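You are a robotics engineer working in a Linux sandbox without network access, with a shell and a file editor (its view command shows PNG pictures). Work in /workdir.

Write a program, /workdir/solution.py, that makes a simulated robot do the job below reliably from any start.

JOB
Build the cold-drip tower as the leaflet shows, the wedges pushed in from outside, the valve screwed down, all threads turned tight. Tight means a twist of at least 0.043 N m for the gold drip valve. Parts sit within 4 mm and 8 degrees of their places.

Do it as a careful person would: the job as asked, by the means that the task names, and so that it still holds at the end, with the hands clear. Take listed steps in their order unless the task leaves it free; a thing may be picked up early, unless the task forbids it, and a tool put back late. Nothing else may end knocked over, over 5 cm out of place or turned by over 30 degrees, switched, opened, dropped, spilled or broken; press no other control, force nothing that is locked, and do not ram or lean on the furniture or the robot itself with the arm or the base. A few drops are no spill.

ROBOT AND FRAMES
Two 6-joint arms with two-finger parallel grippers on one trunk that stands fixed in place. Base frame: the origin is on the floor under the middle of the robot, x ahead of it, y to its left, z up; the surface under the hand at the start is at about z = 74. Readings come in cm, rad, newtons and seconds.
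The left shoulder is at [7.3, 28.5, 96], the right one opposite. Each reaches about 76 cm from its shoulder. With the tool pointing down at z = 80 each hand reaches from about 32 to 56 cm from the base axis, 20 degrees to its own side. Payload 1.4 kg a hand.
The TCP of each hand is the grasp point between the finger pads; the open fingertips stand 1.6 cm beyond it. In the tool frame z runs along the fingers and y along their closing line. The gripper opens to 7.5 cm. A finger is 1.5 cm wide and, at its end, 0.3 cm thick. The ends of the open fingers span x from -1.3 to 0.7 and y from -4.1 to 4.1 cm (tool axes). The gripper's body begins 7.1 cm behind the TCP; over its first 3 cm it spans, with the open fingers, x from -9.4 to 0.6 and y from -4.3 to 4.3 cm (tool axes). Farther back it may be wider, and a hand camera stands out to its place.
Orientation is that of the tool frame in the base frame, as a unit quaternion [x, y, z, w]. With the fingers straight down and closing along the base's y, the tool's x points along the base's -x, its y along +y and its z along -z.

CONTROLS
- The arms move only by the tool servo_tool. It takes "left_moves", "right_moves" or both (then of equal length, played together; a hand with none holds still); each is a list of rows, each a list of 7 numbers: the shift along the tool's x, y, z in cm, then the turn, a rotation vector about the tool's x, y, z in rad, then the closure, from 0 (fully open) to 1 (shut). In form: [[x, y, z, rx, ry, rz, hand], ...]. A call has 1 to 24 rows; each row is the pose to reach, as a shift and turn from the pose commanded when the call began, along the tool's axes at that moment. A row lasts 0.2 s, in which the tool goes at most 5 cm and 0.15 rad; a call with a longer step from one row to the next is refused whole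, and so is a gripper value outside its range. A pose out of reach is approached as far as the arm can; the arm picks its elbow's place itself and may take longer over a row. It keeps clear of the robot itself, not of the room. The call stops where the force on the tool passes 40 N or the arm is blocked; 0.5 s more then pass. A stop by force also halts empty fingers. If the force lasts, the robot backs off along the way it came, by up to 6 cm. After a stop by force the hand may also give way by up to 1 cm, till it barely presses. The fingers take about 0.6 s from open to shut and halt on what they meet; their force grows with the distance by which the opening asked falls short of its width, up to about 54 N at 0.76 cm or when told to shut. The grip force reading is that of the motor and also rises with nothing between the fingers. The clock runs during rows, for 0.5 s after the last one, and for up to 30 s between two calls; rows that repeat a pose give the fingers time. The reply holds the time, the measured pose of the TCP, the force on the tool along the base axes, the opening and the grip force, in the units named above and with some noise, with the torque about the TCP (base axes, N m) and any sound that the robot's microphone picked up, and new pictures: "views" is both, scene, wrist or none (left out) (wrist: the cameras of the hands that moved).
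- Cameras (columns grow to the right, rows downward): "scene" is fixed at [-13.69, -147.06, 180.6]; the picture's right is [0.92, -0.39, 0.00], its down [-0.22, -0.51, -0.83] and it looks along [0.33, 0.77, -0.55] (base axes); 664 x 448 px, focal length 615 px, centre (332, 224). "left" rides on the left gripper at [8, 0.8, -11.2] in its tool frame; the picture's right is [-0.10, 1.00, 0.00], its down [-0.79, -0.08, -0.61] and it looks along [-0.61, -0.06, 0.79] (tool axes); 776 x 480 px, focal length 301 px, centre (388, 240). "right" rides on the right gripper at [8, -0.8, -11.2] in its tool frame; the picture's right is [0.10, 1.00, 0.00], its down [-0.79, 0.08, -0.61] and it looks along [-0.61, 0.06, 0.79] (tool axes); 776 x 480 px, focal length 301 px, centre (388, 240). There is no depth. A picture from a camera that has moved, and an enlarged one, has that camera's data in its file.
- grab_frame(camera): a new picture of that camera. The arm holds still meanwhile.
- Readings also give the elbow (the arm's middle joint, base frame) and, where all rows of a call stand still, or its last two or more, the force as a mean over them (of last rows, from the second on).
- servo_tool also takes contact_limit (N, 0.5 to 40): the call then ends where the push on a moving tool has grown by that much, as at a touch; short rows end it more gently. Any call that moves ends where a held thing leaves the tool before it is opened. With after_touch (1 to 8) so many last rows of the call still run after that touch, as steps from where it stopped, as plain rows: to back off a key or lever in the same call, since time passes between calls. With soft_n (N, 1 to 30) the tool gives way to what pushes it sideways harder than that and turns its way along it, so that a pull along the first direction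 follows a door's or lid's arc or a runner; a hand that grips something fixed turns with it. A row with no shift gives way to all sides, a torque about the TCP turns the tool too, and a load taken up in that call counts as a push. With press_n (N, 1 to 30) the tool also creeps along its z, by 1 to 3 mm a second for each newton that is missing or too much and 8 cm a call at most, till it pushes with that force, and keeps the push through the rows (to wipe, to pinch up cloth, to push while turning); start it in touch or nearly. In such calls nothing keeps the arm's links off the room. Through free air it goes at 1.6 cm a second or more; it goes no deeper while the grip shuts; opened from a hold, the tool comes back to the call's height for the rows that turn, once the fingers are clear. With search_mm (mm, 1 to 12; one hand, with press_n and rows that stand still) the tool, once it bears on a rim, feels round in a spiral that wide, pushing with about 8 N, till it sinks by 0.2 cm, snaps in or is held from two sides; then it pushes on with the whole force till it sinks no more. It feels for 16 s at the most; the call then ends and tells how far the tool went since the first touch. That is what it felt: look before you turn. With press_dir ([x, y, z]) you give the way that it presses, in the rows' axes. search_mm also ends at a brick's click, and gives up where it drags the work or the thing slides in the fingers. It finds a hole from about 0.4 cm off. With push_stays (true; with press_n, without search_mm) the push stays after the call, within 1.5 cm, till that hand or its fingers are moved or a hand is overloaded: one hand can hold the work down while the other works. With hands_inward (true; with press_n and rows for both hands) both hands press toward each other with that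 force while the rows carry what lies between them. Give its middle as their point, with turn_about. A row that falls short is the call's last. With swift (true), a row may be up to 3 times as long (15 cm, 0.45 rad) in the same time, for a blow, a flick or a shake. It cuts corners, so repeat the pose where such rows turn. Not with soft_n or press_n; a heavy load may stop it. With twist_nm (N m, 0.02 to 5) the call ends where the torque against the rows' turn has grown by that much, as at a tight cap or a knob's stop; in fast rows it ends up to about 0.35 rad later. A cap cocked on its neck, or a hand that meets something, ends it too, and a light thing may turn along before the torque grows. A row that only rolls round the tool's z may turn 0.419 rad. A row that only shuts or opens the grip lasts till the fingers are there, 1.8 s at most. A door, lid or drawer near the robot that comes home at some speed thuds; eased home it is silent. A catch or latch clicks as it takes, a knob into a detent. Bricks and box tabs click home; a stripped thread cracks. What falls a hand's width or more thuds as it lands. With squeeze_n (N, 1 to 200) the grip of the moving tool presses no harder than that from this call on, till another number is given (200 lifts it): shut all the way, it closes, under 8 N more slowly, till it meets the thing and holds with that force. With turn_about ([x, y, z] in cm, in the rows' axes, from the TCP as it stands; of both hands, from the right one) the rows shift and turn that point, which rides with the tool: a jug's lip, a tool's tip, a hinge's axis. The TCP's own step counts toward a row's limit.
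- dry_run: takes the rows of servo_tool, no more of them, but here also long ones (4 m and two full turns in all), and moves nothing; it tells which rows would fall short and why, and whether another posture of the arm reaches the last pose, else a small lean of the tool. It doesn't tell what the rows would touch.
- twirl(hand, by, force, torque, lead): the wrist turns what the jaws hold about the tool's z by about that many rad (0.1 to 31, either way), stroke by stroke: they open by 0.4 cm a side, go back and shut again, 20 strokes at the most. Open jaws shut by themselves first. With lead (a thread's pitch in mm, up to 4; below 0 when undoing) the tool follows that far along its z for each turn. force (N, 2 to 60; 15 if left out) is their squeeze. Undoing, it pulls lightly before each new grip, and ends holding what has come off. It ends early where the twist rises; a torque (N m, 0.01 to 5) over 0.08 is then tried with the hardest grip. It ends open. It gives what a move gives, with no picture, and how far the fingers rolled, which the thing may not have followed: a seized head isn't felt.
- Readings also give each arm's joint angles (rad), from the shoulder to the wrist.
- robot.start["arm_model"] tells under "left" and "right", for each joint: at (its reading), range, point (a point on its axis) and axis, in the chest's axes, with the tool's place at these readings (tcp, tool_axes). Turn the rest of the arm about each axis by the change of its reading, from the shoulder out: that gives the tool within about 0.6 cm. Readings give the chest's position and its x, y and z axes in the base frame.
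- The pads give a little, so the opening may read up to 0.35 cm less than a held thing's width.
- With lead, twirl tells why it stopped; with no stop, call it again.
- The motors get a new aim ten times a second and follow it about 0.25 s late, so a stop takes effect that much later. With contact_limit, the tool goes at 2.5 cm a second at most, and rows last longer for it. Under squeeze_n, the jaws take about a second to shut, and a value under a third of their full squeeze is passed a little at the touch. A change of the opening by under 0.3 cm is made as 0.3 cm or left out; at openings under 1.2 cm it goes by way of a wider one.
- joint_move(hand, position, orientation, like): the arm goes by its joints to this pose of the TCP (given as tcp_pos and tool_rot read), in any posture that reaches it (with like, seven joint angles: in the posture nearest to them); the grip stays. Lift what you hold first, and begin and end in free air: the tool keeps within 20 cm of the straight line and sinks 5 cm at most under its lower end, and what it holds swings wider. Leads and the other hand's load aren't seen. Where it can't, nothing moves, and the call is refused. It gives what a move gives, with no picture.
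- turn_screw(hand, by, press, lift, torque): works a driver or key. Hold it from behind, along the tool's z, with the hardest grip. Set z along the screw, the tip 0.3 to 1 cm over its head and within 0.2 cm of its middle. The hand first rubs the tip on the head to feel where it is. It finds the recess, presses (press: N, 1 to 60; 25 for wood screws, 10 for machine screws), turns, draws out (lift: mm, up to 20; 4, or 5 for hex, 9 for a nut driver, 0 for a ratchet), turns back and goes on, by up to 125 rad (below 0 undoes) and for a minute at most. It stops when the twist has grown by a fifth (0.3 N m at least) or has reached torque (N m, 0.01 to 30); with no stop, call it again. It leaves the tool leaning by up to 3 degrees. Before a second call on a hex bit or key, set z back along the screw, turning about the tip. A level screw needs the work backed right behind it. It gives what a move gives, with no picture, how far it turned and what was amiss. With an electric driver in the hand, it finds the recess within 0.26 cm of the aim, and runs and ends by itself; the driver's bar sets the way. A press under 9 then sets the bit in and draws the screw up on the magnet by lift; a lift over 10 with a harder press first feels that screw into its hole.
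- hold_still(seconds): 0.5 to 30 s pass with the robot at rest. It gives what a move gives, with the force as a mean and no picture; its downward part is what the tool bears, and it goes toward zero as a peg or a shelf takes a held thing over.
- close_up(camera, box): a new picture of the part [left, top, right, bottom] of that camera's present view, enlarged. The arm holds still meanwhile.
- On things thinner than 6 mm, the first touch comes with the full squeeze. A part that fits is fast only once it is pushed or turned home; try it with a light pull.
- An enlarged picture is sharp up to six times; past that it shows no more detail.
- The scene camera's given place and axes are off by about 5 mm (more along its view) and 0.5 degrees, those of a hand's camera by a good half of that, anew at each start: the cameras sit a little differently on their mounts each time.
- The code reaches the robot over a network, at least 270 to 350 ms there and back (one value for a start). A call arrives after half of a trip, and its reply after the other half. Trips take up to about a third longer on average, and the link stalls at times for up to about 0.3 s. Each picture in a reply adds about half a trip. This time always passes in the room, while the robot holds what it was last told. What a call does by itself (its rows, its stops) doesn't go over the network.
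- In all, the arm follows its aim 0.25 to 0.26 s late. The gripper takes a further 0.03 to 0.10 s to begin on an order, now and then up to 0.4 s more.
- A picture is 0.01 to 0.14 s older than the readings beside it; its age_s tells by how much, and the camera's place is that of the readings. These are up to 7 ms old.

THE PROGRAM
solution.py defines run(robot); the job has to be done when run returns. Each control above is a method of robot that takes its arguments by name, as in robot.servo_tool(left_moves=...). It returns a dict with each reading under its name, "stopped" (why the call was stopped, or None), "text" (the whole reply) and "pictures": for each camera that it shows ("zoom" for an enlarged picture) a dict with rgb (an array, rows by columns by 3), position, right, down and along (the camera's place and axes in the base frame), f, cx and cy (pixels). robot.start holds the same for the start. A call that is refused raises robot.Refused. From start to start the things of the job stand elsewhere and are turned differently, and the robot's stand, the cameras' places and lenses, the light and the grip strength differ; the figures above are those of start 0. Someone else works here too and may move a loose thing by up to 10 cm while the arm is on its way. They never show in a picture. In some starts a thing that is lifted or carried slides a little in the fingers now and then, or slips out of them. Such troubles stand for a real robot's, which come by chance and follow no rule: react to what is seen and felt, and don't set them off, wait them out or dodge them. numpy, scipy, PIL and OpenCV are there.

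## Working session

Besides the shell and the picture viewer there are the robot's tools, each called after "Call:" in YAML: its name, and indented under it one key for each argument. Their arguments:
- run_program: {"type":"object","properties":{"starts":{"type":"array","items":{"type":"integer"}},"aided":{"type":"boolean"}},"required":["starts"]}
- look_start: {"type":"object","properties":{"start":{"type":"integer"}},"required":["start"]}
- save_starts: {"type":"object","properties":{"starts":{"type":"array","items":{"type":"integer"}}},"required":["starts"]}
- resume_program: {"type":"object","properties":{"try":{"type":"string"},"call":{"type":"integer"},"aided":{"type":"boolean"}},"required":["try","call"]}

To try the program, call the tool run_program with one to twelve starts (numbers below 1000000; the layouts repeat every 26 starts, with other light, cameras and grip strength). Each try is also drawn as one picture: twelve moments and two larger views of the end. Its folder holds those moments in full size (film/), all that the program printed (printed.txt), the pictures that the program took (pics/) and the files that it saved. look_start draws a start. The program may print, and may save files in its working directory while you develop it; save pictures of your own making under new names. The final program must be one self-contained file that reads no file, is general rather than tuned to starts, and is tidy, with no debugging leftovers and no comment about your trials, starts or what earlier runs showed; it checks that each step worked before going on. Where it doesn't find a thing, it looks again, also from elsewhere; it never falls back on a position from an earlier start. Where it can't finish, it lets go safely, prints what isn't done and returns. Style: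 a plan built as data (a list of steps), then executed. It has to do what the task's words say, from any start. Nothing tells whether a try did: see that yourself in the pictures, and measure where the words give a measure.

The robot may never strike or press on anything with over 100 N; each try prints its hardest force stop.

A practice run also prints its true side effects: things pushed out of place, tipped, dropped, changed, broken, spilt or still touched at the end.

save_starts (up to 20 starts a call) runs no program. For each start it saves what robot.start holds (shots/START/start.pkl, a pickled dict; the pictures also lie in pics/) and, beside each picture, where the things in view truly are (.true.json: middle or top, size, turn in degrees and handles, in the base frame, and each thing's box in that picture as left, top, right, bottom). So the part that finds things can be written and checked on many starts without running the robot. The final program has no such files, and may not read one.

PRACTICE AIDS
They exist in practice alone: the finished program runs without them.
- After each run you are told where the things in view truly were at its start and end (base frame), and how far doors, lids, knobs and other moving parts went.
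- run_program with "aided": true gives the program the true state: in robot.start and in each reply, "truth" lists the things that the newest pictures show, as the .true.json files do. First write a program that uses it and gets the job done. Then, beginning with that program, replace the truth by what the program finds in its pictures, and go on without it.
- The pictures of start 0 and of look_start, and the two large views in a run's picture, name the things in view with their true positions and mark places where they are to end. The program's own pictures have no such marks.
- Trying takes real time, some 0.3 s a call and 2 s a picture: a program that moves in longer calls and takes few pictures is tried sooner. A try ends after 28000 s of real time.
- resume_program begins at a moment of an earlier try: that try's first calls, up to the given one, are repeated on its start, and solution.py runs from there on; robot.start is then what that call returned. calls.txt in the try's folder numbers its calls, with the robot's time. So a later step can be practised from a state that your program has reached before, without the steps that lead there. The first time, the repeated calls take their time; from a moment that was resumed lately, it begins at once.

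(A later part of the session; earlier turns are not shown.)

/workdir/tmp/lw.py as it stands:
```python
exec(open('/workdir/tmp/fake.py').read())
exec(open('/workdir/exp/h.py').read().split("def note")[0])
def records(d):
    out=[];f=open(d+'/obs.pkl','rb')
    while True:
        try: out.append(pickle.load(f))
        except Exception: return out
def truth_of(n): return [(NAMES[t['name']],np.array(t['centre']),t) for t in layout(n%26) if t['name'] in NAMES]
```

```bash
cd /workdir && cat src/60_hands.py src/65_handling.py src/70_site.py src/75_jobs.py src/90_plan.py
```

```text
# ---------------------------------------------------------------- moving about

def space_for(arm, without=(), opening=None):
    """The room as it is now, for an arm with what it holds."""
    world = arm.world
    things = {thing: thing.pose for thing in world.things if thing is not arm.held and thing not in without}
    return Space(arm, things, opening, load_of(arm), world.other(arm))


def travel(arm, joints, pace=1.0):
    for via in space_for(arm).route(joints):
        if np.abs(via - arm.joints).max() > 0.03:
            arm.swing_to(via, pace)


def apart(arm, joints, other, other_joints):
    """The least distance between two arms over rows of their joint angles."""
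    (centres, radii), (other_centres, other_radii) = arm.balls(joints), other.balls(other_joints)
    return (cdist(np.vstack(centres), np.vstack(other_centres)) - np.tile(radii, len(centres))[:, None]
            - np.tile(other_radii, len(other_centres))).min()


def park(arm):
    travel(arm, np.array([arm.outward * 1.1, -0.3, 0.45, -0.45, 0, 0]))


def make_room(arm, postures):
    """Parks the other arm if it is near an arm's way to some postures."""
    other, postures = arm.world.other(arm), np.nan_to_num(np.reshape(postures, (-1, 6)))
    if apart(other, other.joints, arm, np.vstack([np.linspace(arm.joints, postures[0], 4)[1:], postures])) < 12:
        park(other)


LOOKOUTS = ((32, 46, 96, 5, 6), (36, 34, 96, 20, 38), (32, 10, 96, -70, 22), (24, 40, 96, 5, -10), (44, 58, 102, 35, 30))


def lookout(arm, x, y, z, heading, tilt):
    """A high posture from which the hand's camera sees a part of the arm's side of the table."""
    return arm.solve(pose((x, y * arm.outward, z), tool_axes(heading * arm.outward * DEG, tilt * DEG)))


def search_from_lookouts(world, least=0):
    """Takes each arm's camera to its lookouts, to the least number of them or until all things are known."""
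    for arm in world.arms:
        park(arm)
    if world.missing():
        world.search_with(world.scene)
    for number, spot in enumerate(LOOKOUTS):
        for arm in world.arms:
            joints = lookout(arm, *spot)
            if number < least or world.missing():
                make_room(arm, joints)
                if space_for(arm).clearance(joints)[0] > 2.5:
                    travel(arm, joints)
                    world.search_with(arm.camera)


def look_again(world, kind, attempt):
    """Looks for a lost thing: first from where the cameras are, then from the lookouts."""
    if attempt:
        return search_from_lookouts(world)
    spot = world.last_seen.get(kind, np.zeros(3))
    for camera in sorted([arm.camera for arm in world.arms], key=lambda eye: np.linalg.norm(eye.pose[:3, 3] - spot))[:1] + [world.scene]:
        if kind in world.missing():
            world.search_with(camera)


def survey(world):
    """Finds all things and calibrates the arms on them."""
    for arm in world.arms:
        arm.resync()
        world.find_fingers(arm)
    world.scan(world.picture(world.scene), ['leaflet', 'rack', 'upright'])
    search_from_lookouts(world, least=2)


# ---------------------------------------------------------------- picking and placing

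def obstacles(world, *without):
    return {thing: thing.pose for thing in world.things if thing not in without}


def clear_of(arm, space, tool, directions, least=0.0):
    """The nearest pose, straight from a tool pose along one of some directions, that is well clear of everything."""
    distances, best = np.arange(0, 16.1, 1.0), (-np.inf, tool)
    for rank, direction in enumerate(directions):
        tools = np.array([shifted(tool, distance * direction) for distance in distances])
        joints = arm.solve(tools)
        margin, room = arm.margin(joints), space.clearance(np.nan_to_num(joints))
        fine = np.cumprod((margin > min(0.02, margin[0] - 0.01)) & (room > min(room[0], 0.6) - 0.2))
        merit = np.minimum(room, 2.5) - 0.02 * distances - 0.3 * np.maximum(least - distances, 0) - 0.4 * min(rank, 2) - 99 * (1 - fine)
        best = max(best, (merit.max(), tools[merit.argmax()]), key=lambda option: option[0])
    return best[1]


LEVEL_WAYS = [turn(Z * a) @ X for a in np.arange(8) * np.pi / 4]


def back_away(arm):
    """Draws a hand, with what it holds, straight back from what is near it."""
    for directions in ([Z] if arm.held else [-arm.pose[:3, 2]], [Z, -arm.pose[:3, 2], *LEVEL_WAYS]):
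        goal = clear_of(arm, space_for(arm), arm.pose, directions)
        if np.linalg.norm(difference(goal, arm.pose)) > 0.5:
            arm.glide(goal, 5.0, free=False)


def take_bearings(arm, besides=()):
    arm.world.landmarks(arm.world.picture(arm.camera), besides=besides)


def sight(world, camera, thing):
    """Finds a thing near its believed place, or else forgets it."""
    view = world.picture(camera, carry(thing.pose, thing.shape.corners + 1.5 * np.sign(thing.shape.corners - thing.shape.middle)))
    if not any(world.observe(view, thing, leeway) for leeway in (1.5, 4, 9)):
        world.forget(thing)
        raise Trouble(f'the {thing.kind} is not where it was')


def steer(arm, frame, goal, look, tolerance, tries, free=True):
    """Moves an arm until a frame that rides on it is at a goal, and looks after each move; tells whether it got there."""
    for _ in range(tries):
        error = difference(goal(), frame.pose)
        if np.abs(error / tolerance).max() > 5:
            arm.glide(goal() @ inverse(frame.pose) @ arm.pose, 3.0, free)
        else:
            arm.trim(error, frame.pose[:3, 3], tolerance, free)
        look()
        if np.abs(difference(goal(), frame.pose) / tolerance).max() < 1:
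            return True
    return False


def tolerances(across, along, lean, yaw, way=Z):
    return np.concatenate([across + (along - across) * np.abs(way), [lean, lean, yaw]])


def reach_for(arm, thing, grasp, opening):
    """Brings the open fingers around a thing."""
    world, tool = arm.world, thing.pose @ grasp.tool
    make_room(arm, arm.solve(tool))
    arm.grip(opening)
    travel(arm, arm.solve(clear_of(arm, space_for(arm), tool, [-tool[:3, 2]], least=8.0)))
    take_bearings(arm, [thing])
    sight(world, arm.camera, thing)
    for distance, across, tries in ((STANDOFF, 0.5, 1), (2.2, 0.25, 3), (0.0, 0.16, 4)):
        if distance < np.linalg.norm(difference(thing.pose @ grasp.tool, arm.pose)[:3]) - 1 or not distance:
            steer(arm, arm.tool, lambda: backed(thing.pose @ grasp.tool, distance), lambda: sight(world, arm.camera, thing),
                  tolerances(across, across, 0.03, 0.03), tries)
    if np.linalg.norm(difference(thing.pose @ grasp.tool, arm.pose)[:3]) > 0.5:
        raise Trouble(f'the fingers do not get to the {thing.kind}')


def close_on(arm, thing, grasp, squeeze):
    arm.grip(0.0, squeeze)
    if abs(arm.opening + 0.1 - grasp.width) > 0.5:
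        arm.grip(opening_for(grasp, thing.kind))
        thing.loosen(doubt(0.5, 0.05))
        raise Trouble(f'the fingers missed the {thing.kind}')


def pick(thing, move):
    """Takes a thing and lifts it clear."""
    arm, grasp = move.arm, move.grasp
    thing.local = thing.local @ move.turn
    reach_for(arm, thing, grasp, opening_for(grasp, thing.kind))
    close_on(arm, thing, grasp, SQUEEZES.get(thing.kind, 25))
    thing.attach(arm.tool)
    thing.local = shifted(thing.local, -(thing.local @ grasp.tool)[1, 3] * Y)
    thing.loosen(doubt(0.1, 0.02, pivot=arm.pose[:3, 3] - thing.pose[:3, 3]))
    arm.held, arm.hold = thing, grasp
    arm.glide(shifted(arm.pose, 3 * Z), 3.0, free=False)
    back_away(arm)
    see_held(arm)


def see_held(arm, view=None):
    """Measures how a thing sits in the fingers, where it may have slid."""
    world, thing = arm.world, arm.held
    view = view or world.picture(arm.camera, thing.corners)
    thing.loosen(doubt(0.02, 0.003, pivot=arm.pose[:3, 3] - thing.pose[:3, 3]))
    return any(world.observe(view, thing, leeway) is not False for leeway in (1, 3, 7))


def vantages(arm, focus):
    """Postures, and their camera poses, from which a point shows clear of the fingers."""
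    joints = np.random.default_rng(1).uniform((-1.9, -0.8, -1.0, -2.6, -1.3, -1.9), (1.9, 1.6, 1.35, -0.2, 1.3, 1.9), (30000, 6))
    joints[0] = arm.joints
    cameras = arm.tool.outer @ chain(joints)[:, 6] @ arm.camera.local
    rays = focus - cameras[:, :3, 3]
    right, down, ahead = (rays[:, None] @ cameras[:, :3, :3])[:, 0].T
    distance = np.linalg.norm(rays, axis=1)
    dip = -rays[:, 2] / distance
    usable = (distance > 17) & (distance < 48) & (dip > 0.14) & (dip < 0.75) & (np.abs(right) < ahead - 6) & (down > 5 - 0.78 * ahead)
    usable &= (down < -0.15 * ahead - 3) | (down < 0.1 * ahead) & (np.abs(right) > 0.35 * ahead + 5)
    return joints[usable], cameras[usable]


def watch_from_aside(arm, focus, shapes, postures):
    """Takes an arm's camera to where it sees shapes at their poses across the other camera's line of sight.

    The other arm is going to pass the postures.  Tells whether there is such a place."""
    world, busy = arm.world, arm.world.other(arm)
    joints, cameras = vantages(arm, focus)
    centres, radii = busy.balls(postures[-1])
    ray = unit(focus - carry(busy.tool.outer @ chain(postures[-1])[0, 6], busy.camera.local[:3, 3]))
    rays = focus - cameras[:, :3, 3]
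    merits = (np.linalg.norm(cross(ray, unit(rays) * (1, 1, 0)), axis=1) ** 2 + 0.15) / np.sqrt(np.linalg.norm(rays, axis=1))
    merits *= np.exp(-0.06 * np.abs(joints - arm.joints).sum(1)) * (space_for(arm).clearance(joints, 4.0) > 3.5)
    options = []
    for i in itertools.islice((i for i in np.argsort(-merits) if merits[i] and apart(arm, joints[i], busy, postures) > 7), 40):
        view = View(arm.camera.lens, cameras[i])
        view.balls, counts = np.column_stack([centres[0], np.maximum(radii, 0.3)]), []
        for shape, where, thing in shapes:
            view.solids = [(other.shape, other.pose) for other in world.things if other is not thing and other is not busy.held]
            points, _, length = view.edges(shape, where, most=60)
            counts.append(0.5 + length * (np.linalg.norm(carry(where, points) - focus, axis=1) < 9).sum() / max(len(points), 1))
        options.append((merits[i] * np.exp(np.log(counts).mean()), i))
    for _, i in sorted(options, reverse=True)[:3]:
        try:
            travel(arm, joints[i])
            return True
        except Blocked:
            continue
    return False


class Seating:
    """Steers the part that an arm holds into a seat."""

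    def __init__(self, arm, seat):
        self.arm, self.seat, self.world, self.thing = arm, seat, arm.world, arm.held
        self.supports = [self.world.placed[name] for name in seat.on]
        self.cameras, self.offset = [arm.camera], np.zeros(3)

    def goal(self, out):
        return shifted(seat_pose(self.seat, self.world.poses(), out), self.offset)

    def way(self):
        return self.goal(0)[:3, :3] @ self.seat.way

    def out(self):
        """How far the part still is from home."""
        return (self.thing.pose[:3, 3] - self.goal(0)[:3, 3]) @ self.way()

    def tool_at(self, out):
        return self.goal(out) @ inverse(self.thing.local)

    def surroundings(self):
        """Points around the part and the mouth of its seat."""
        mouth = self.goal(self.seat.gates[0][0])
        return np.vstack([self.thing.corners, carry(mouth, self.thing.shape.corners), mouth[:3, 3] + 4 * np.vstack([np.eye(3), -np.eye(3)])])

    def look(self):
        for camera in self.cameras:
            view = self.world.picture(camera, self.surroundings())
            for support in self.supports:
                support.loosen(doubt(0.01, 0.001))
                self.world.observe(view, support)
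            see_held(self.arm, view)

    def approach(self):
        """Carries the part to the seat's mouth, where both hands' cameras see it."""
        arm, world, seat, thing = self.arm, self.world, self.seat, self.thing
        hold = arm.hold._replace(tool=inverse(thing.local))
        costs = giving_costs(arm, seat, world.poses(), obstacles(world, thing), [hold])[0]
        if costs.min() > 2 * TOO_COSTLY:
            raise Awkward(f'the {thing.kind} cannot go into its place as it is held')
        thing.local = thing.local @ inverse(turns_of(thing.kind)[costs.argmin()])
        mouth = self.tool_at(seat.gates[0][0] + 0.6)
        start = clear_of(arm, space_for(arm), mouth, [self.way(), Z, *LEVEL_WAYS])
        postures = arm.solve(np.array([start, backed(self.tool_at(seat.short), STANDOFF), self.tool_at(seat.short), mouth]))
        postures = postures[np.isfinite(postures).all(1)]
        make_room(arm, postures)
        travel(arm, arm.solve(start))
        see_held(arm)
        take_bearings(arm, [thing])
        if seat.on:
            observer, entry = world.other(arm), self.goal(seat.gates[0][0])
            shapes = [(thing.shape, entry, thing)] + [(support.shape, support.pose, support) for support in self.supports]
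            if watch_from_aside(observer, entry[:3, 3], shapes, postures):
                take_bearings(observer, [thing])
                self.cameras.append(observer.camera)
        self.look()

    def go(self, out, across, along, tries, free):
        reach = max(self.thing.shape.high[0], 2.5)
        yaw = 0.2 if self.thing.shape.round else max(across / reach, 0.012)
        tolerance = tolerances(across, along, np.clip(across / reach, 0.015, 0.05), yaw, self.way())
        return steer(self.arm, self.thing, lambda: self.goal(out), self.look, tolerance, tries, free)

    def advance(self, out, across, slack):
        """Goes on along the way, past guides that may touch; tells whether the part came along."""
        for stage in np.linspace(self.out(), out, 2 + int(abs(self.out() - out) / 3))[1:]:
            for _ in range(3):
                self.go(stage, across, 0.1, 1, free=False)
                if self.out() < stage + slack:
                    break
            else:
                return False
        return True

    def enter(self):
        """Lines the part up at each gate and moves it through; where it sticks, it draws back and tries a little aside."""
        gates, short = self.seat.gates, self.seat.short
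        self.go(gates[0][0] + 0.7, 0.25, 0.25, 2, free=True)
        for (gate, across), end in zip(gates, [later + 0.3 for later, _ in gates[1:]] + [short + 0.04]):
            first = gate == gates[0][0]
            for attempt in range(7):
                self.offset = cross(self.way(), turn(self.way() * attempt * 2.4) @ unit(np.ones(3))) * across * 1.5 * (attempt > 1)
                self.go(gate + 0.3, across, 0.16, 6, free=first)
                if self.advance(max(gate - 0.4, end), across, 0.2) and self.advance(end, 0.15, 0.2):
                    break
            else:
                raise Trouble(f'the {self.thing.kind} does not go into its place')
        self.offset = np.zeros(3)

    def check(self):
        """Makes sure that the part, once let go, sits in its seat."""
        world, thing = self.world, self.thing
        for camera in self.cameras:
            view = world.picture(camera, self.surroundings())
            for support in self.supports:
                world.observe(view, support)
            any(world.observe(view, thing, leeway) for leeway in (1, 3))
        error = difference(self.goal(self.seat.short), thing.pose)
        if np.linalg.norm(error[:3]) > 0.35 + self.seat.short or np.linalg.norm(error[3:5]) > 6 * DEG:
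            raise Trouble(f'the {thing.kind} does not sit in its place')


def let_go(arm, onto=None):
    thing, arm.held = arm.held, None
    arm.grip(opening_for(arm.hold, thing.kind, letting_go=True))
    thing.attach(onto)
    thing.loosen(doubt(0.12, 0.02))


def place(arm, seat):
    """Puts what an arm holds into a seat and draws the hand back."""
    world, thing, seating = arm.world, arm.held, Seating(arm, seat)
    seating.approach()
    seating.enter()
    let_go(arm, world.placed['base'] if seat.on else None)
    back_away(arm)
    seating.check()
    if seat.on:
        world.placed[seat.name] = thing


# ---------------------------------------------------------------- choosing where to build

Standin = namedtuple('Standin', 'name shape')
STOPOVER_COST = 2.5
HARDEST_FIRST = ('first wedge', 'second wedge', 'short shelf', 'long shelf', 'valve', 'lid')


def room_at(shape, where, things):
    """The gap between a shape at a pose and the nearest of some things."""
    back = inverse(where)
    return min([shape.distance(carry(back @ there, thing.shape.hull)).min() for thing, there in things.items()
                if np.linalg.norm(carry(back @ there, thing.shape.middle) - shape.middle) < shape.radius + thing.shape.radius + 6] + [6.0])


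def move_cost(arms, kind, taking, giving):
    """The cost of bringing a part, directly or by way of the table."""
    detour = np.min(taking) + np.min(giving) + STOPOVER_COST if kind != 'upright' else np.inf
    return min(best_move(arms, kind, taking, giving).cost, detour)


def rehearse(world, site, loose, limit):
    """The cost of building the tower at a site among the loose things, or infinity if it passes a limit."""
    base, = world.all('base')
    poses, rooms, things = {'base': site}, {}, {**loose, Standin('base', base.shape): site}
    for name, seat in SEATS.items():
        part = next((thing for thing in things if thing in loose and thing.kind == seat.kind), None)
        things = {thing: where for thing, where in things.items() if thing is not part}
        rooms[name], poses[name] = (part, things), seat_pose(seat, poses)
        things = {**things, Standin(name, SHAPES[seat.kind]): poses[name]}
    total = 0.0
    for name in sorted(SEATS, key=lambda name: name not in HARDEST_FIRST):
        part, things = rooms[name]
        giving = [giving_costs(arm, SEATS[name], poses, things) for arm in world.arms]
        cost = np.min(giving)
        if part and cost < TOO_COSTLY:
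            taking = [taking_costs(arm, part, part.pose, things) for arm in world.arms]
            cost = move_cost(world.arms, part.kind, taking, giving)
        total += min(cost, 20) + 20 * (cost > TOO_COSTLY)
        if total > limit:
            return np.inf
    return total


# ---------------------------------------------------------------- the steps

def loose_parts(world, kind):
    """The parts of a kind that are not in their places; looks for them if none is known."""
    for attempt in range(3):
        parts = [thing for thing in world.all(kind) if thing not in world.placed.values()]
        if parts:
            return parts
        look_again(world, kind, attempt)
    raise Trouble(f'the {kind} is not to be seen')


def stopovers(world, thing):
    """Free seats on the table for a thing, nearest first, with the obstacles that they are free of."""
    things = obstacles(world, thing)
    spots = sorted(itertools.product(range(28, 53, 6), range(-48, 49, 6)), key=lambda spot: np.hypot(spot[0] - 36, abs(spot[1]) - 15))
    yaws = np.arange(0, 360 / KINDS[thing.kind].turns, 30) * DEG if KINDS[thing.kind].turns else [0.0]
    seats = (on_table(thing.kind, *spot, yaw) for spot in spots for yaw in yaws)
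    return (seat for seat in seats if room_at(thing.shape, seat.local, things) > 3)


def plan_move(world, thing, seat):
    """The best first move toward a seat, and where it leads: to that seat, or to a stopover for a new grasp."""
    things = obstacles(world, thing)
    taking = [taking_costs(arm, thing, thing.pose, things) for arm in world.arms]
    giving = [giving_costs(arm, seat, world.poses(), things) for arm in world.arms]
    move = best_move(world.arms, thing.kind, taking, giving)
    best, least = (move.cost, move, seat), np.min(taking) + np.min(giving) + STOPOVER_COST
    for stopover in itertools.islice(stopovers(world, thing), 80 * (thing.kind != 'upright')):
        if best[0] < least + 2 or least > 3 * TOO_COSTLY:
            break
        there = [taking_costs(arm, thing, stopover.local, things) for arm in world.arms]
        move = best_move(world.arms, thing.kind, taking, there)
        cost = move.cost + best_move(world.arms, thing.kind, there, giving).cost + STOPOVER_COST
        best = min(best, (cost, move, stopover), key=lambda option: option[0])
    return best


def bring(world, seat):
    """Brings a part of the seat's kind into the seat."""
    for _ in range(3):
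        holding = [arm for arm in world.arms if arm.held]
        if holding:
            return place(holding[0], seat)
        thing, (cost, move, goal) = min(((thing, plan_move(world, thing, seat)) for thing in loose_parts(world, seat.kind)),
                                        key=lambda option: option[1][0])
        if cost > 3 * TOO_COSTLY:
            break
        pick(thing, move)
        place(move.arm, goal)
        if goal is seat:
            return
    raise Trouble(f'no hand can bring the {seat.kind} to its place')


def fit_part(world, name):
    bring(world, SEATS[name])


def set_base(world):
    world.placed['base'], = loose_parts(world, 'base')


# ---------------------------------------------------------------- the plan

Step = namedtuple('Step', 'name action arguments')
PLAN = [
    Step('look over the table', survey, ()),
    Step('set the base', set_base, ()),
    *[Step(name, fit_part, (name,)) for name in SEATS],
]
ATTEMPTS = 1


def recover(world):
    """Brings the hands into a state from which a step can begin anew."""
    for arm in world.arms:
        if arm.has_lost_hold():
            world.forget(arm.held)
            arm.held = None
        back_away(arm)


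def carry_out(world, step):
    """Tries a step until it has worked; tells whether it has."""
    for attempt in range(ATTEMPTS):
        try:
            if attempt:
                recover(world)
            step.action(world, *step.arguments)
            return True
        except Trouble as trouble:
            print(f'{step.name}: {trouble}')
    return False


def run(robot):
    world = World(robot)
    for index, step in enumerate(PLAN):
        if not carry_out(world, step):
            print('Not done:', ', '.join(later.name for later in PLAN[index:]))
            return
```

```bash
cd /workdir && cat src/20_shapes.py src/50_planning.py && cat exp/h.py && cat tmp/ov.py
```

```text
# ---------------------------------------------------------------- models of the things

class Shape:
    """A solid of boxes and one profile turned about z, with the edges that a camera can see on it."""
    SPACING = 0.08

    def __init__(self, boxes=(), profile=(), lines=(), rings=(), clear=False):
        self.boxes = np.array(boxes, float).reshape(-1, 3, 2)
        self.profile = np.array(profile, float).reshape(-1, 2)
        self.clear, self.rings = clear, rings
        self.round = not len(self.boxes)
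        points, tangents = [], []
        for a, b in np.array(lines, float).reshape(-1, 2, 3):
            count = max(2, int(np.linalg.norm(b - a) / self.SPACING) - 1)
            points.append(a + np.outer(np.arange(1, count + 1) / (count + 1), b - a))
            tangents.append(np.tile(unit(b - a), (count, 1)))
        for radius, height in rings:
            a = np.linspace(0, 2 * np.pi, int(2 * np.pi * radius / self.SPACING), endpoint=False)
            points.append(np.column_stack([radius * np.cos(a), radius * np.sin(a), 0 * a + height]))
            tangents.append(np.column_stack([-np.sin(a), np.cos(a), 0 * a]))
        self.points, self.tangents = np.vstack(points), np.vstack(tangents)
        self.labels = np.concatenate([np.full(len(p), i) for i, p in enumerate(points)])
        self.walls = np.hstack([self.profile, np.roll(self.profile, -1, axis=0)])
        self.walls = self.walls[self.walls[:, 0] + self.walls[:, 2] > 0]
        low, high = self.points.min(0), self.points.max(0)
        if self.round:
            high = np.array([*[self.profile[:, 0].max()] * 2, self.profile[:, 1].max()])
            low = np.array([-high[0], -high[0], self.profile[:, 1].min()])
        self.low, self.high = low, high
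        self.middle, self.radius = (low + high) / 2, np.linalg.norm(high - low) / 2
        self.corners = np.array(list(itertools.product(*zip(low, high))))
        self.drums = np.array([(max(r0, r1), z0, z1) for r0, z0, r1, z1 in self.walls if z1 > z0 and self.round]).reshape(-1, 3)
        self.hull, self.pieces = self.points[::9], [np.array(list(itertools.product(*part))) for part in self.boxes]
        if self.round:
            a = np.arange(12) * np.pi / 6
            self.pieces = [np.vstack([np.column_stack([r * np.cos(a), r * np.sin(a), 0 * a + z]) for r, z in wall.reshape(2, 2)])
                           for wall in self.walls if wall[3] > wall[1]]
            self.hull = np.vstack(self.pieces)

    def distance(self, points):
        """How far points (in the shape's frame) lie outside the solid, with turned parts taken as filled."""
        if self.round:
            radius, low, high = self.drums.T
            beyond = np.stack([np.hypot(points[:, :1], points[:, 1:2]) - radius,
                               np.abs(points[:, 2:] - (low + high) / 2) - (high - low) / 2], -1)
        else:
            beyond = np.abs(points[:, None] - self.boxes.mean(2)) - (self.boxes[..., 1] - self.boxes[..., 0]) / 2
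        return (np.sqrt((np.maximum(beyond, 0) ** 2).sum(2)) + np.minimum(beyond.max(2), 0)).min(1)

    def outline(self, eye):
        """Points and tangents of the lines along which the outer turned walls end, seen from the eye."""
        points, tangents = [np.zeros((0, 3))], [np.zeros((0, 3))]
        reach, bearing, before = np.hypot(eye[0], eye[1]) + 1e-9, np.arctan2(eye[1], eye[0]), None
        for r0, z0, r1, z1 in self.walls[:self.walls[:, 3].argmax() + 2] if self.round else ():
            cosine = (r0 + (r1 - r0) * (eye[2] - z0) / (max(z1 - z0, 1e-6))) / reach
            angle = np.arccos(np.clip(cosine, -1, 1))
            count = int(np.hypot(r1 - r0, z1 - z0) / self.SPACING) - 1
            for side in (-1, 1):
                if count >= 3 and abs(cosine) < 0.95:
                    a = bearing + side * angle
                    start, end = (np.array([r * np.cos(a), r * np.sin(a), z]) for r, z in ((r0, z0), (r1, z1)))
                    points.append(start + np.outer(np.arange(1, count + 1) / (count + 1), end - start))
                    tangents.append(np.tile(unit(end - start), (count, 1)))
                if before is not None and (r0, z0) not in self.rings and r0 > 0:
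                    a = bearing + side * np.arange(before, angle, self.SPACING / r0)
                    points.append(np.column_stack([r0 * np.cos(a), r0 * np.sin(a), 0 * a + z0]))
                    tangents.append(np.column_stack([-np.sin(a), np.cos(a), 0 * a]))
            before = angle
        return np.vstack(points), np.vstack(tangents)

    def hides(self, points, eye):
        """Which of the points (in the shape's frame) the solid hides from the eye."""
        hidden = np.zeros(len(points), bool)
        if self.clear:
            return hidden
        ray = unit(eye - points) + 1e-9
        length = np.linalg.norm(eye - points, axis=1)[:, None]
        if len(self.boxes):
            ends = (self.boxes[None] - points[:, None, :, None]) / ray[:, None, :, None]
            near = np.minimum(ends[..., 0], ends[..., 1]).max(2)
            far = np.maximum(ends[..., 0], ends[..., 1]).min(2)
            hidden |= (np.minimum(far, length) - np.maximum(near, 0) > 0.06).any(1)
        if len(self.walls):
            r0, z0, r1, z1 = self.walls.T
            (px, py, pz), (dx, dy, dz) = points.T[:, :, None], ray.T[:, :, None]
            level = z0 == z1
            t = (z0[level] - pz) / dz
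            radius = np.hypot(px + t * dx, py + t * dy)
            hidden |= ((t > 0.06) & (t < length) & ((radius - r0[level]) * (radius - r1[level]) < 0)).any(1)
            r0, z0, r1, z1 = self.walls[~level].T
            slope = (r1 - r0) / (z1 - z0)
            radius = r0 + slope * (pz - z0)
            a = dx ** 2 + dy ** 2 - (slope * dz) ** 2 + 1e-12
            b = px * dx + py * dy - radius * slope * dz
            root = b ** 2 - a * (px ** 2 + py ** 2 - radius ** 2)
            for sign in (-1, 1):
                t = (sign * np.sqrt(np.abs(root)) - b) / a
                z = pz + t * dz
                hidden |= ((root > 1e-3) & (t > 0.06) & (t < length) & ((z - z0) * (z - z1) < 0)).any(1)
        return hidden


def loop(points):
    return list(zip(points, points[1:] + points[:1]))


def frame_lines(x0, x1, y, z):
    return loop([(x0, -y, z), (x1, -y, z), (x1, y, z), (x0, y, z)])


def post_lines(x0, x1, y, z0, z1):
    return [((x, side, z0), (x, side, z1)) for x in (x0, x1) for side in (-y, y)]


def box_lines(x0, x1, y, z0, z1):
    return frame_lines(x0, x1, y, z0) + frame_lines(x0, x1, y, z1) + post_lines(x0, x1, y, z0, z1)


def box(x0, x1, y, z0, z1):
    return (x0, x1), (-y, y), (z0, z1)


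SLOT_AT = 7.2
SLOT_HALF = 0.67


def board(x, y, height, slot, slot_floor, hole, hole_floor):
    """A board with two slots and a round hole; floors at zero let them go right through."""
    inner, outer = SLOT_AT - SLOT_HALF, SLOT_AT + SLOT_HALF
    boxes = [((-x, x), (max(slot, hole), y), (0, height)), ((-x, x), (-y, -max(slot, hole)), (0, height))]
    lines = box_lines(-x, x, y, 0, height)
    for side in (-1, 1):
        boxes += [box(*sorted((side * hole, side * inner)), y, 0, height), box(*sorted((side * outer, side * x)), y, 0, height)]
        boxes += [((side * SLOT_AT - 1, side * SLOT_AT + 1), sorted((s * slot, s * y)), (0, height)) for s in (-1, 1)]
        lines += frame_lines(side * inner, side * outer, slot, height) + frame_lines(side * inner, side * outer, slot, slot_floor)
    if hole_floor:
        boxes += [box(-x, x, y, 0, slot_floor), box(-hole, hole, y, 0, hole_floor)]
    wall = min(hole * 1.42, y)
    profile = [(hole, hole_floor), (wall, hole_floor), (wall, height), (hole, height)]
    return Shape(boxes, profile, lines, [(hole, height), (hole, hole_floor)])


def upright():
    t, chamfer = 0.6, 0.2
    stages = [(1.5, 0.0, 1.6), (2.5, 1.6, LOWER_SHOULDER), (1.8, LOWER_SHOULDER, UPPER_SHOULDER), (1.1, UPPER_SHOULDER, 23.8)]
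    lines = post_lines(-t, t, 1.5, chamfer, 1.6) + frame_lines(-t + chamfer, t - chamfer, 1.5 - chamfer, 0)
    lines += post_lines(-t, t, 2.5, 1.6, LOWER_SHOULDER) + frame_lines(-t, t, 2.5, 1.6)
    lines += post_lines(-t, t, 1.8, LOWER_SHOULDER, UPPER_SHOULDER - chamfer) + post_lines(-t, t, 1.1, UPPER_SHOULDER, 23.8 - chamfer)
    lines += frame_lines(-t + chamfer, t - chamfer, 1.1 - chamfer, 23.8)
    for side in (-1, 1):
        lines += [((-t, side * 2.5, LOWER_SHOULDER), (t, side * 2.5, LOWER_SHOULDER))]
        lines += [((x, side * 1.8, LOWER_SHOULDER), (x, side * 2.5, LOWER_SHOULDER)) for x in (-t, t)]
        lines += [((chamfer - t, side * (1.8 - chamfer), UPPER_SHOULDER), (t - chamfer, side * (1.8 - chamfer), UPPER_SHOULDER))]
        lines += loop([(side * t, y, z) for y, z in ((-0.44, 21.88), (0.44, 21.88), (0.44, 22.76), (-0.44, 22.76))])
    boxes = [box(-t, t, y, z0, z1 - chamfer * (z1 > 20)) for y, z0, z1 in stages]
    boxes[0] = box(-t, t, 1.5, chamfer, 1.6)
    return Shape(boxes + [box(chamfer - t, t - chamfer, 1.1 - chamfer, 0, 23.8)], lines=lines)


def wedge():
    head, pin, half, high, tip = 1.9, 2.5, 0.34, 0.7, 0.14
    plan = [(0, -half), (pin - 0.64, -half), (pin, -tip), (pin, tip), (pin - 0.64, half), (0, half)]
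    lines = box_lines(0.04 - head, -0.02, 0.76, 0.04, 1.77) + [((pin, y, 0), (pin, y, high)) for y in (-tip, tip)]
    for z in (0, high):
        lines += loop([(x, y, z) for x, y in plan])[:-1]
    return Shape([box(0.04 - head, -0.02, 0.76, 0.04, 1.77), box(0, pin - 0.64, half, 0, high), box(0, pin, tip, 0, high)], lines=lines)


def shelf_rest():
    rails = [((-8.0, 8.0), (y - 0.6, y + 0.6), (0, 1.2)) for y in (-4.5, 4.5)]
    lines = [np.add(line, (0, y, 0)) for y in (-4.5, 4.5) for line in box_lines(-8.0, 8.0, 0.6, 0, 1.2)]
    return Shape(rails + [box(-1.2, 1.2, 3.9, 0, 0.4)], lines=lines + [((x, -3.9, 0.4), (x, 3.9, 0.4)) for x in (-1.2, 1.2)])


def turned(profile, marked, clear=False):
    """A turned part; marked lists the corners of its profile that show as rings."""
    return Shape(profile=profile, rings=[profile[i] for i in marked], clear=clear)


def glass(height):
    return [(0, 0), (1.8, 0), (2.09, 2.6), (2.63, 2.6), (2.8, 2.8), (2.8, height), (2.55, height), (2.55, 2.95), (1.72, 2.95),
            (1.68, 0.4), (0, 0.4)]


LOWER_SHOULDER, UPPER_SHOULDER = 11.2, 20.7
SHAPES = {
    'base': board(10.5, 5.5, 2.0, 1.565, 0.35, 3.02, 1.55),
    'upright': upright(),
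    'short shelf': board(9.0, 2.9, 1.2, 1.865, 0, 2.18, 0),
    'long shelf': board(10.5, 2.9, 1.2, 1.165, 0, 2.18, 0),
    'wedge': wedge(),
    'dish': turned([(0, 0), (2.8, 0), (2.9, 0.1), (2.9, 1.48), (2.74, 1.48), (2.66, 0.4), (0, 0.4)], (3, 4, 5)),
    'carafe': turned([(0, 0), (2.26, 0), (2.5, 0.29), (2.5, 4.06), (2.27, 4.54), (1.98, 5.14), (1.7, 5.44), (1.7, 6.2), (1.44, 6.2),
                      (1.44, 5.44), (2.3, 4.0), (2.3, 0.4), (0, 0.4)], (7, 8), clear=True),
    'collar': turned([(1.0, 0), (1.3, 0), (1.35, 0.8), (2.4, 0.86), (2.4, 1.9), (2.3, 1.9), (0.98, 1.1)], (4, 6)),
    'brewing glass': turned(glass(5.3), (1, 3, 5, 6, 8, 9), clear=True),
    'basket': turned([(0, 0), (1.6, 0), (1.6, 2.8), (2.2, 2.8), (2.45, 3.1), (2.45, 3.84), (2.8, 3.84), (2.8, 4.7), (2.76, 4.7),
                      (2.76, 4.05), (2.3, 4.05), (2.38, 3.3), (1.51, 2.91), (1.51, 0.3), (0, 0.3)], (7, 10, 11, 12, 13)),
    'spreader': turned([(0, 0), (2.45, 0), (2.45, 0.3), (0.6, 0.3), (0.6, 0.8), (0.78, 0.9), (0.78, 1.8), (0.55, 2.0), (0, 2.0)], (2,)),
    'blue glass': turned(glass(7.5), (1, 3, 5, 6), clear=True),
    'lid': turned([(0.48, 0), (2.45, 0), (2.47, 0.72), (2.8, 0.72), (2.8, 1.63), (2.68, 1.75), (0.54, 1.75), (0.48, 1.65)], (4, 6)),
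    'valve': turned([(0, 0), (0.15, 0), (0.3, 0.74), (0.3, 7.0), (0.87, 7.0), (0.87, 7.6), (1.3, 7.6), (1.3, 8.72), (0.9, 8.9), (0, 8.9)],
                    (4, 6, 7)),
    'rack': Shape([box(-7.5, 7.5, 4.0, 0, 1.95)], lines=box_lines(-7.5, 7.5, 4.0, 0, 1.95)),
    'rest': shelf_rest(),
    'leaflet': Shape([box(0, 0.3, 21.0, 0, 29.7)], lines=loop([(0, -21.0, 0), (0, 21.0, 0), (0, 21.0, 29.7), (0, -21.0, 29.7)])),
    'stand': Shape([box(-2.8, 2.8, 2.8, 0, 0.9), box(-1.29, 1.29, 1.29, 0.9, 8.15)], rings=[(0.4, 8.15)],
                   lines=box_lines(-2.8, 2.8, 2.8, 0, 0.9) + box_lines(-1.29, 1.29, 1.29, 0.9, 8.15)),
}


# ---------------------------------------------------------------- keeping clear

TRUNK = Shape([((-25, 15.5), (-43, 43), (70, 87.5)), ((-25, 7), (-7, 7), (70, 170))], lines=box_lines(-25, 15.5, 43, 70, 170))
SHOULDER_ROOM = 8.5


class Space:
    """The room as one arm meets it, with a given opening and load; things maps each obstacle to its pose."""

    def __init__(self, arm, things, opening=None, load=None, other=None):
        self.arm, self.opening, self.load = arm, opening, load
        self.solids = [(thing.shape, inverse(where)) for thing, where in things.items()]
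        self.other = other.balls(other.joints, load=load_of(other)) if other else None

    def clearance(self, joints, enough=3.0):
        """The least distance to anything for each row of joint angles, told up to enough."""
        centres, radii = self.arm.balls(joints, self.opening, self.load)
        gaps = np.minimum(centres[..., 2] - TABLE - radii, enough)
        hand = slice(len(radii) - sum(map(len, LINK_BALLS.values())))
        own = np.linalg.norm(centres[:, hand, :2] - self.arm.tool.outer[:2, 3], axis=2) - SHOULDER_ROOM - radii[hand]
        gaps[:, hand] = np.minimum(gaps[:, hand], own)
        low, high = centres.min((0, 1)), centres.max((0, 1))
        for shape, back in self.solids + [(TRUNK, np.eye(4))]:
            middle = back[:3, :3].T @ (shape.middle - back[:3, 3])
            if np.linalg.norm(middle - np.clip(middle, low, high)) > shape.radius + enough + 4:
                continue
            local = centres @ back[:3, :3].T + back[:3, 3]
            near = np.maximum(shape.low - local, local - shape.high).max(2) < enough + radii
            gaps[near] = np.minimum(gaps[near], shape.distance(local[near]) - np.broadcast_to(radii, near.shape)[near])
        if self.other:
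            for centre, radius in zip(*coarse(self.other[0][0], self.other[1])):
                gaps = np.minimum(gaps, np.linalg.norm(centres - centre, axis=2) - radii - radius - 1.5)
        return gaps.min(1)

    def passable(self, a, b, need):
        """Whether the straight way between two postures keeps clear; need tells the clearance due along it."""
        path = np.linspace(a, b, 3 + int(np.abs(b - a) @ (45, 45, 45, 30, 22, 16) / 2.0))
        return all((self.clearance(part) >= need(part)).all() for part in (path[::4], path))

    def route(self, goal):
        """Postures to pass on a clear way to the goal."""
        start = self.arm.joints
        ends = np.array([start, goal])
        at_ends = self.clearance(ends) - 0.15

        def need(path):
            away = np.linalg.norm((path[:, None] - ends) * (45, 45, 45, 30, 22, 16), axis=2)
            return np.minimum((at_ends + 0.08 * np.maximum(away - 3, 0)).min(1), 2.2)

        if self.passable(start, goal, need):
            return [goal]
        random = np.random.default_rng(0)
        trees = [[(start, None)], [(goal, None)]]
        for attempt in range(500):
            grown, other = trees[attempt % 2], trees[1 - attempt % 2]
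            share, wildness = random.uniform() ** 2, 0.1 + attempt / 300
            via = grown[0][0] + share * (other[0][0] - grown[0][0]) + wildness * random.normal(size=6) * (1, 1, 1, 1, 0.5, 1)
            via += random.uniform() * np.array([0, -0.7, 0.5, 0, 0, 0])
            if self.arm.margin(via[None])[0] < 0.02 or self.clearance(via)[0] < need(via[None])[0]:
                continue
            links = [min(tree, key=lambda node: np.abs(node[0] - via).sum()) for tree in (grown, other)]
            if not self.passable(links[0][0], via, need):
                continue
            grown.append((via, links[0]))
            if self.passable(via, links[1][0], need):
                way = branch(grown[-1])[::-1] + branch(links[1])
                return self.shortened(way[::-1] if attempt % 2 else way, need)
        raise Blocked(f'there is no clear way for the {self.arm.side} arm')

    def shortened(self, way, need):
        result = [0]
        while result[-1] < len(way) - 1:
            result.append(next(i for i in range(len(way) - 1, result[-1], -1)
                               if i == result[-1] + 1 or self.passable(way[result[-1]], way[i], need)))
        return [way[i] for i in result[1:]]


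def branch(node):
    return [node[0]] + (branch(node[1]) if node[1] else [])


def coarse(centres, radii):
    """Fewer, larger balls that cover the given ones."""
    result, left = [], np.ones(len(radii), bool)
    while left.any():
        i = np.flatnonzero(left)[radii[left].argmax()]
        reach = np.linalg.norm(centres - centres[i], axis=1) + radii
        covered = left & (reach <= max(radii[i], 3.0) + 0.5)
        result.append((centres[i], reach[covered].max()))
        left &= ~covered
    return map(np.array, zip(*result))


def load_of(arm):
    """Points of what an arm holds, in its tool's frame."""
    return carry(arm.held.local, arm.held.shape.hull) if arm.held else None


# ---- development harness
import pickle,os,time,glob,io,traceback
class _P(pickle.Pickler):
    def persistent_id(s,o):
        if isinstance(o,type) and globals().get(o.__name__) is o: return ('c',o.__name__)
        if isinstance(o,Shape):
            for k,v in SHAPES.items():
                if v is o: return ('s',k)
        if o is _S.get('robot'): return ('r','')
class _U(pickle.Unpickler):
    def persistent_load(s,p): return globals()[p[1]] if p[0]=='c' else SHAPES[p[1]] if p[0]=='s' else _S.get('robot')
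_S={'robot':object(),'n':0,'t':0.0,'truth':{}}
def load_world(f): return _U(open(f,'rb')).load()
def note(*a):
    if 'log' in _S: print('%4d %6.1f'%(_S['n'],_S['t']),*[np.round(x,2) if isinstance(x,(np.ndarray,float)) else x for x in a],file=_S['log'],flush=True)
def snapshot(world,tag):
    world.call('hold_still',seconds=0.5);_P(open('w_%04d_%s_%.1f.pkl'%(_S['n'],tag.replace(' ','-'),_S['t']),'wb')).dump(world);note('SNAP',tag,'cpu %.0f'%time.process_time())
def _wrap(owner,name):
    def deco(f):
        old=globals()[name] if owner is None else getattr(owner,name);new=lambda *a,**k:f(old,*a,**k)
        if owner is None: globals()[name]=new
        else: setattr(owner,name,new)
    return deco
@_wrap(World,'call')
def _(old,w,control,**k):
    _S['n']+=1;r=old(w,control,**k);_S['t']=r.get('time',_S['t']);_S['reply']=r if 'left_force' in r else _S.get('reply')
    if 'obs' in _S and 'left_force' in r: pickle.dump(('call',_S['n'],control,{x:y for x,y in k.items() if 'moves' not in x},{x:y for x,y in r.items() if x not in('pictures','text','truth')},[a.aim for a in w.arms],[a.pose for a in w.arms]),_S['obs'])
    if r.get('stopped') or r.get('sound'): note('!!',control,r.get('stopped'),r.get('sound'))
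    if 'obs' in _S and r.get('truth') and r.get('pictures'): pickle.dump(('truth',_S['n'],r['truth']),_S['obs'])
    return r
@_wrap(World,'view')
def _(old,w,camera,picture):
    v=old(w,camera,picture);v.n=_S['n']
    if 'obs' in _S: pickle.dump(('view',v.n,camera.name,cv2.imencode('.png',v.mask)[1],v.balls.astype(np.float32)),_S['obs'])
    return v
@_wrap(World,'fit')
def _(old,w,view,shape,where,cov,ignored=None):
    r=old(w,view,shape,where,cov,ignored);_S['fit']=r[0];_S['cov']=cov;return r
@_wrap(World,'observe')
def _(old,w,view,thing,*a,**k):
    b=thing.pose;cam=view.source.pose;sol=[(t.kind,t.pose.astype(np.float32)) for t in w.things if t is not thing];r=old(w,view,thing,*a,**k);f=_S['fit']
    if 'obs' in _S: pickle.dump(('obs',view.n,thing.kind,r,cam,b,tuple(f),_S['cov'],sol),_S['obs']);_S['obs'].flush()
    return r
@_wrap(Trouble,'__init__')
def _(old,e,*a):
    old(e,*a);note('TROUBLE',*a)
@_wrap(None,'carry_out')
def _(old,w,step):
    note('STEP',step.name);r=old(w,step)
    w.dev_done=getattr(w,'dev_done',[])+[step.name]*bool(r);snapshot(w,step.name);return r
def run(robot,_run=run,_World=World):
    global PLAN
    _S.update(robot=robot,log=open('log.txt','w'),obs=open('obs.pkl','wb'),t=robot.start['time']);np.set_printoptions(suppress=True,linewidth=200)
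    if 'ONLY' in globals(): PLAN=[s for i,s in enumerate(PLAN) if i in ONLY]
    if robot.start['time']>0:
        F=glob.glob(os.getcwd()+'/../*_start%s/w_*.pkl'%os.getcwd().split('_start')[1].split('_')[0]);F=[f for f in F if abs(float(f[:-4].split('_')[-1])-robot.start['time'])<0.3 and ('FROM' not in globals() or FROM in f)]
        f=sorted(F)[-1];w=load_world(f);_S['n']=int(os.path.basename(f)[2:6]);note('RESUME',f)
        for a in w.arms: a.read(robot.start)
        PLAN=[s for s in PLAN if s.name not in w.dev_done]
        World.__new__=lambda cls,*a:w;World.__init__=lambda *a:None
    try: _run(robot)
    except Exception:
        note(traceback.format_exc());print("EXC")
@_wrap(None,'steer')
def _(old,arm,frame,goal,look,tol,tries,free=True):
    def look2():
        look();e=difference(goal(),frame.pose);r=_S.get('reply') or {}
        note('  steer',arm.side[0],getattr(frame,'kind','tool'),'z%.2f'%(frame.pose[2,3]-74),np.round(e[:3]*10,1),np.round(e[3:]*1000).astype(int),'tol %.1f'%(tol[:3].min()*10),'F',r.get(arm.side+'_force'),'w',arm.opening,_S.pop('seen',''))
    return old(arm,frame,goal,look2,tol,tries,free)
@_wrap(World,'observe')
def _(old,w,view,thing,*a,**k):
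    r=old(w,view,thing,*a,**k);_S['seen']=(_S.get('seen','')+' %s:%s%s'%(view.source.name[0],thing.kind[:3],'-' if r is None else '%d%s'%(_S['fit'].support*100,'' if r else '!')))[-70:];return r
@_wrap(None,'pick')
def _(old,thing,move):
    note('PICK',thing.kind,move.arm.side,'cost',move.cost,'tilt %.0f'%(np.arccos(-move.grasp.tool[2,2])/DEG),thing.middle);old(thing,move);note('  held',difference(thing.local,inverse(move.grasp.tool))*[10,10,10,1e3,1e3,1e3],'w',move.arm.opening)
@_wrap(Seating,'approach')
def _(old,s):
    note('PLACE',s.seat.name);old(s);note('  cams',[c.pose[:3,3].round().tolist() for c in s.cameras])
@_wrap(Seating,'check')
def _(old,s):
    try: old(s)
    finally: note('  check',np.round(difference(s.goal(0),s.thing.pose)*[10,10,10,1e3,1e3,1e3],1),_S.pop('seen','')[-30:])
"""ov.py RUN n1 n2 ... : overlays of the fits made on the pictures of these calls (green seen, red not, yellow out of sight)"""
exec(open('/workdir/tmp/lw.py').read())
FILES={}
def pic_of(d,n):
    F=FILES[d,n];return json.load(open(F[:-3]+'json')),np.array(Image.open(F).convert('RGB'))
def views_of(d):
    V={}
    for r in records(d):
        if r[0]=='view': V[r[1]]=dict(cam=r[2],mask=r[3],balls=r[4],obs=[])
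        if r[0]=='obs': V[r[1]]['obs'].append(r[2:])
    F=sorted(glob.glob(d+'/pics/*.png'),key=lambda f:int(os.path.basename(f).split('_')[0]));FILES.update({(d,n):f for n,f in zip(sorted(V)[::-1],F[::-1])})
    return V
def make_view(d,n,v,o=None):
    p,im=pic_of(d,n);view=View({**p,'rgb':im},o[2] if o else np.eye(4));view.mask=cv2.imdecode(v['mask'],0);view.balls=v['balls'].astype(float)
    if o: view.solids=[(SHAPES[k],T.astype(float)) for k,T in o[6]]
    return view
def overlay(d,n,v,width=520):
    view=make_view(d,n,v);im=view.rgb.astype(float);im=(np.clip(im/np.percentile(im,99.5),0,1)**.7*255).astype(np.uint8);s=width/im.shape[1];im=cv2.resize(im,None,fx=s,fy=s,interpolation=cv2.INTER_AREA)
    for o in {o[0]+str(np.round(o[3][:2,3]/3)):o for o in v['obs']}.values():
        view=make_view(d,n,v,o);T=o[4][0];P=view.project(carry(T,view.edges(SHAPES[o[0]],T,gap=6/s)[0]))[0]
        for u in P: cv2.circle(im,tuple((((u+.5)*s-.5)*16).astype(int).tolist()),12,{True:(0,255,0),False:(255,0,0),None:(255,255,0)}[o[1]],-1,cv2.LINE_AA,4)
    cv2.putText(im,'%d %s '%(n,v['cam'])+' '.join('%s%d'%(o[0][:3],o[4][2]*100) for o in v['obs'][:5]),(3,12),0,.42,(255,255,0),1,cv2.LINE_AA);return im
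if __name__=='__main__':
    d=glob.glob('/workdir/runs/*'+sys.argv[1])[0];V=views_of(d);N=[min(V,key=lambda k:abs(k-int(n))) for n in sys.argv[2:]]
    sheet([overlay(d,n,V[n],776 if len(N)<3 else 600 if len(N)<5 else 480) for n in N],2 if len(N)<5 else 3)
```

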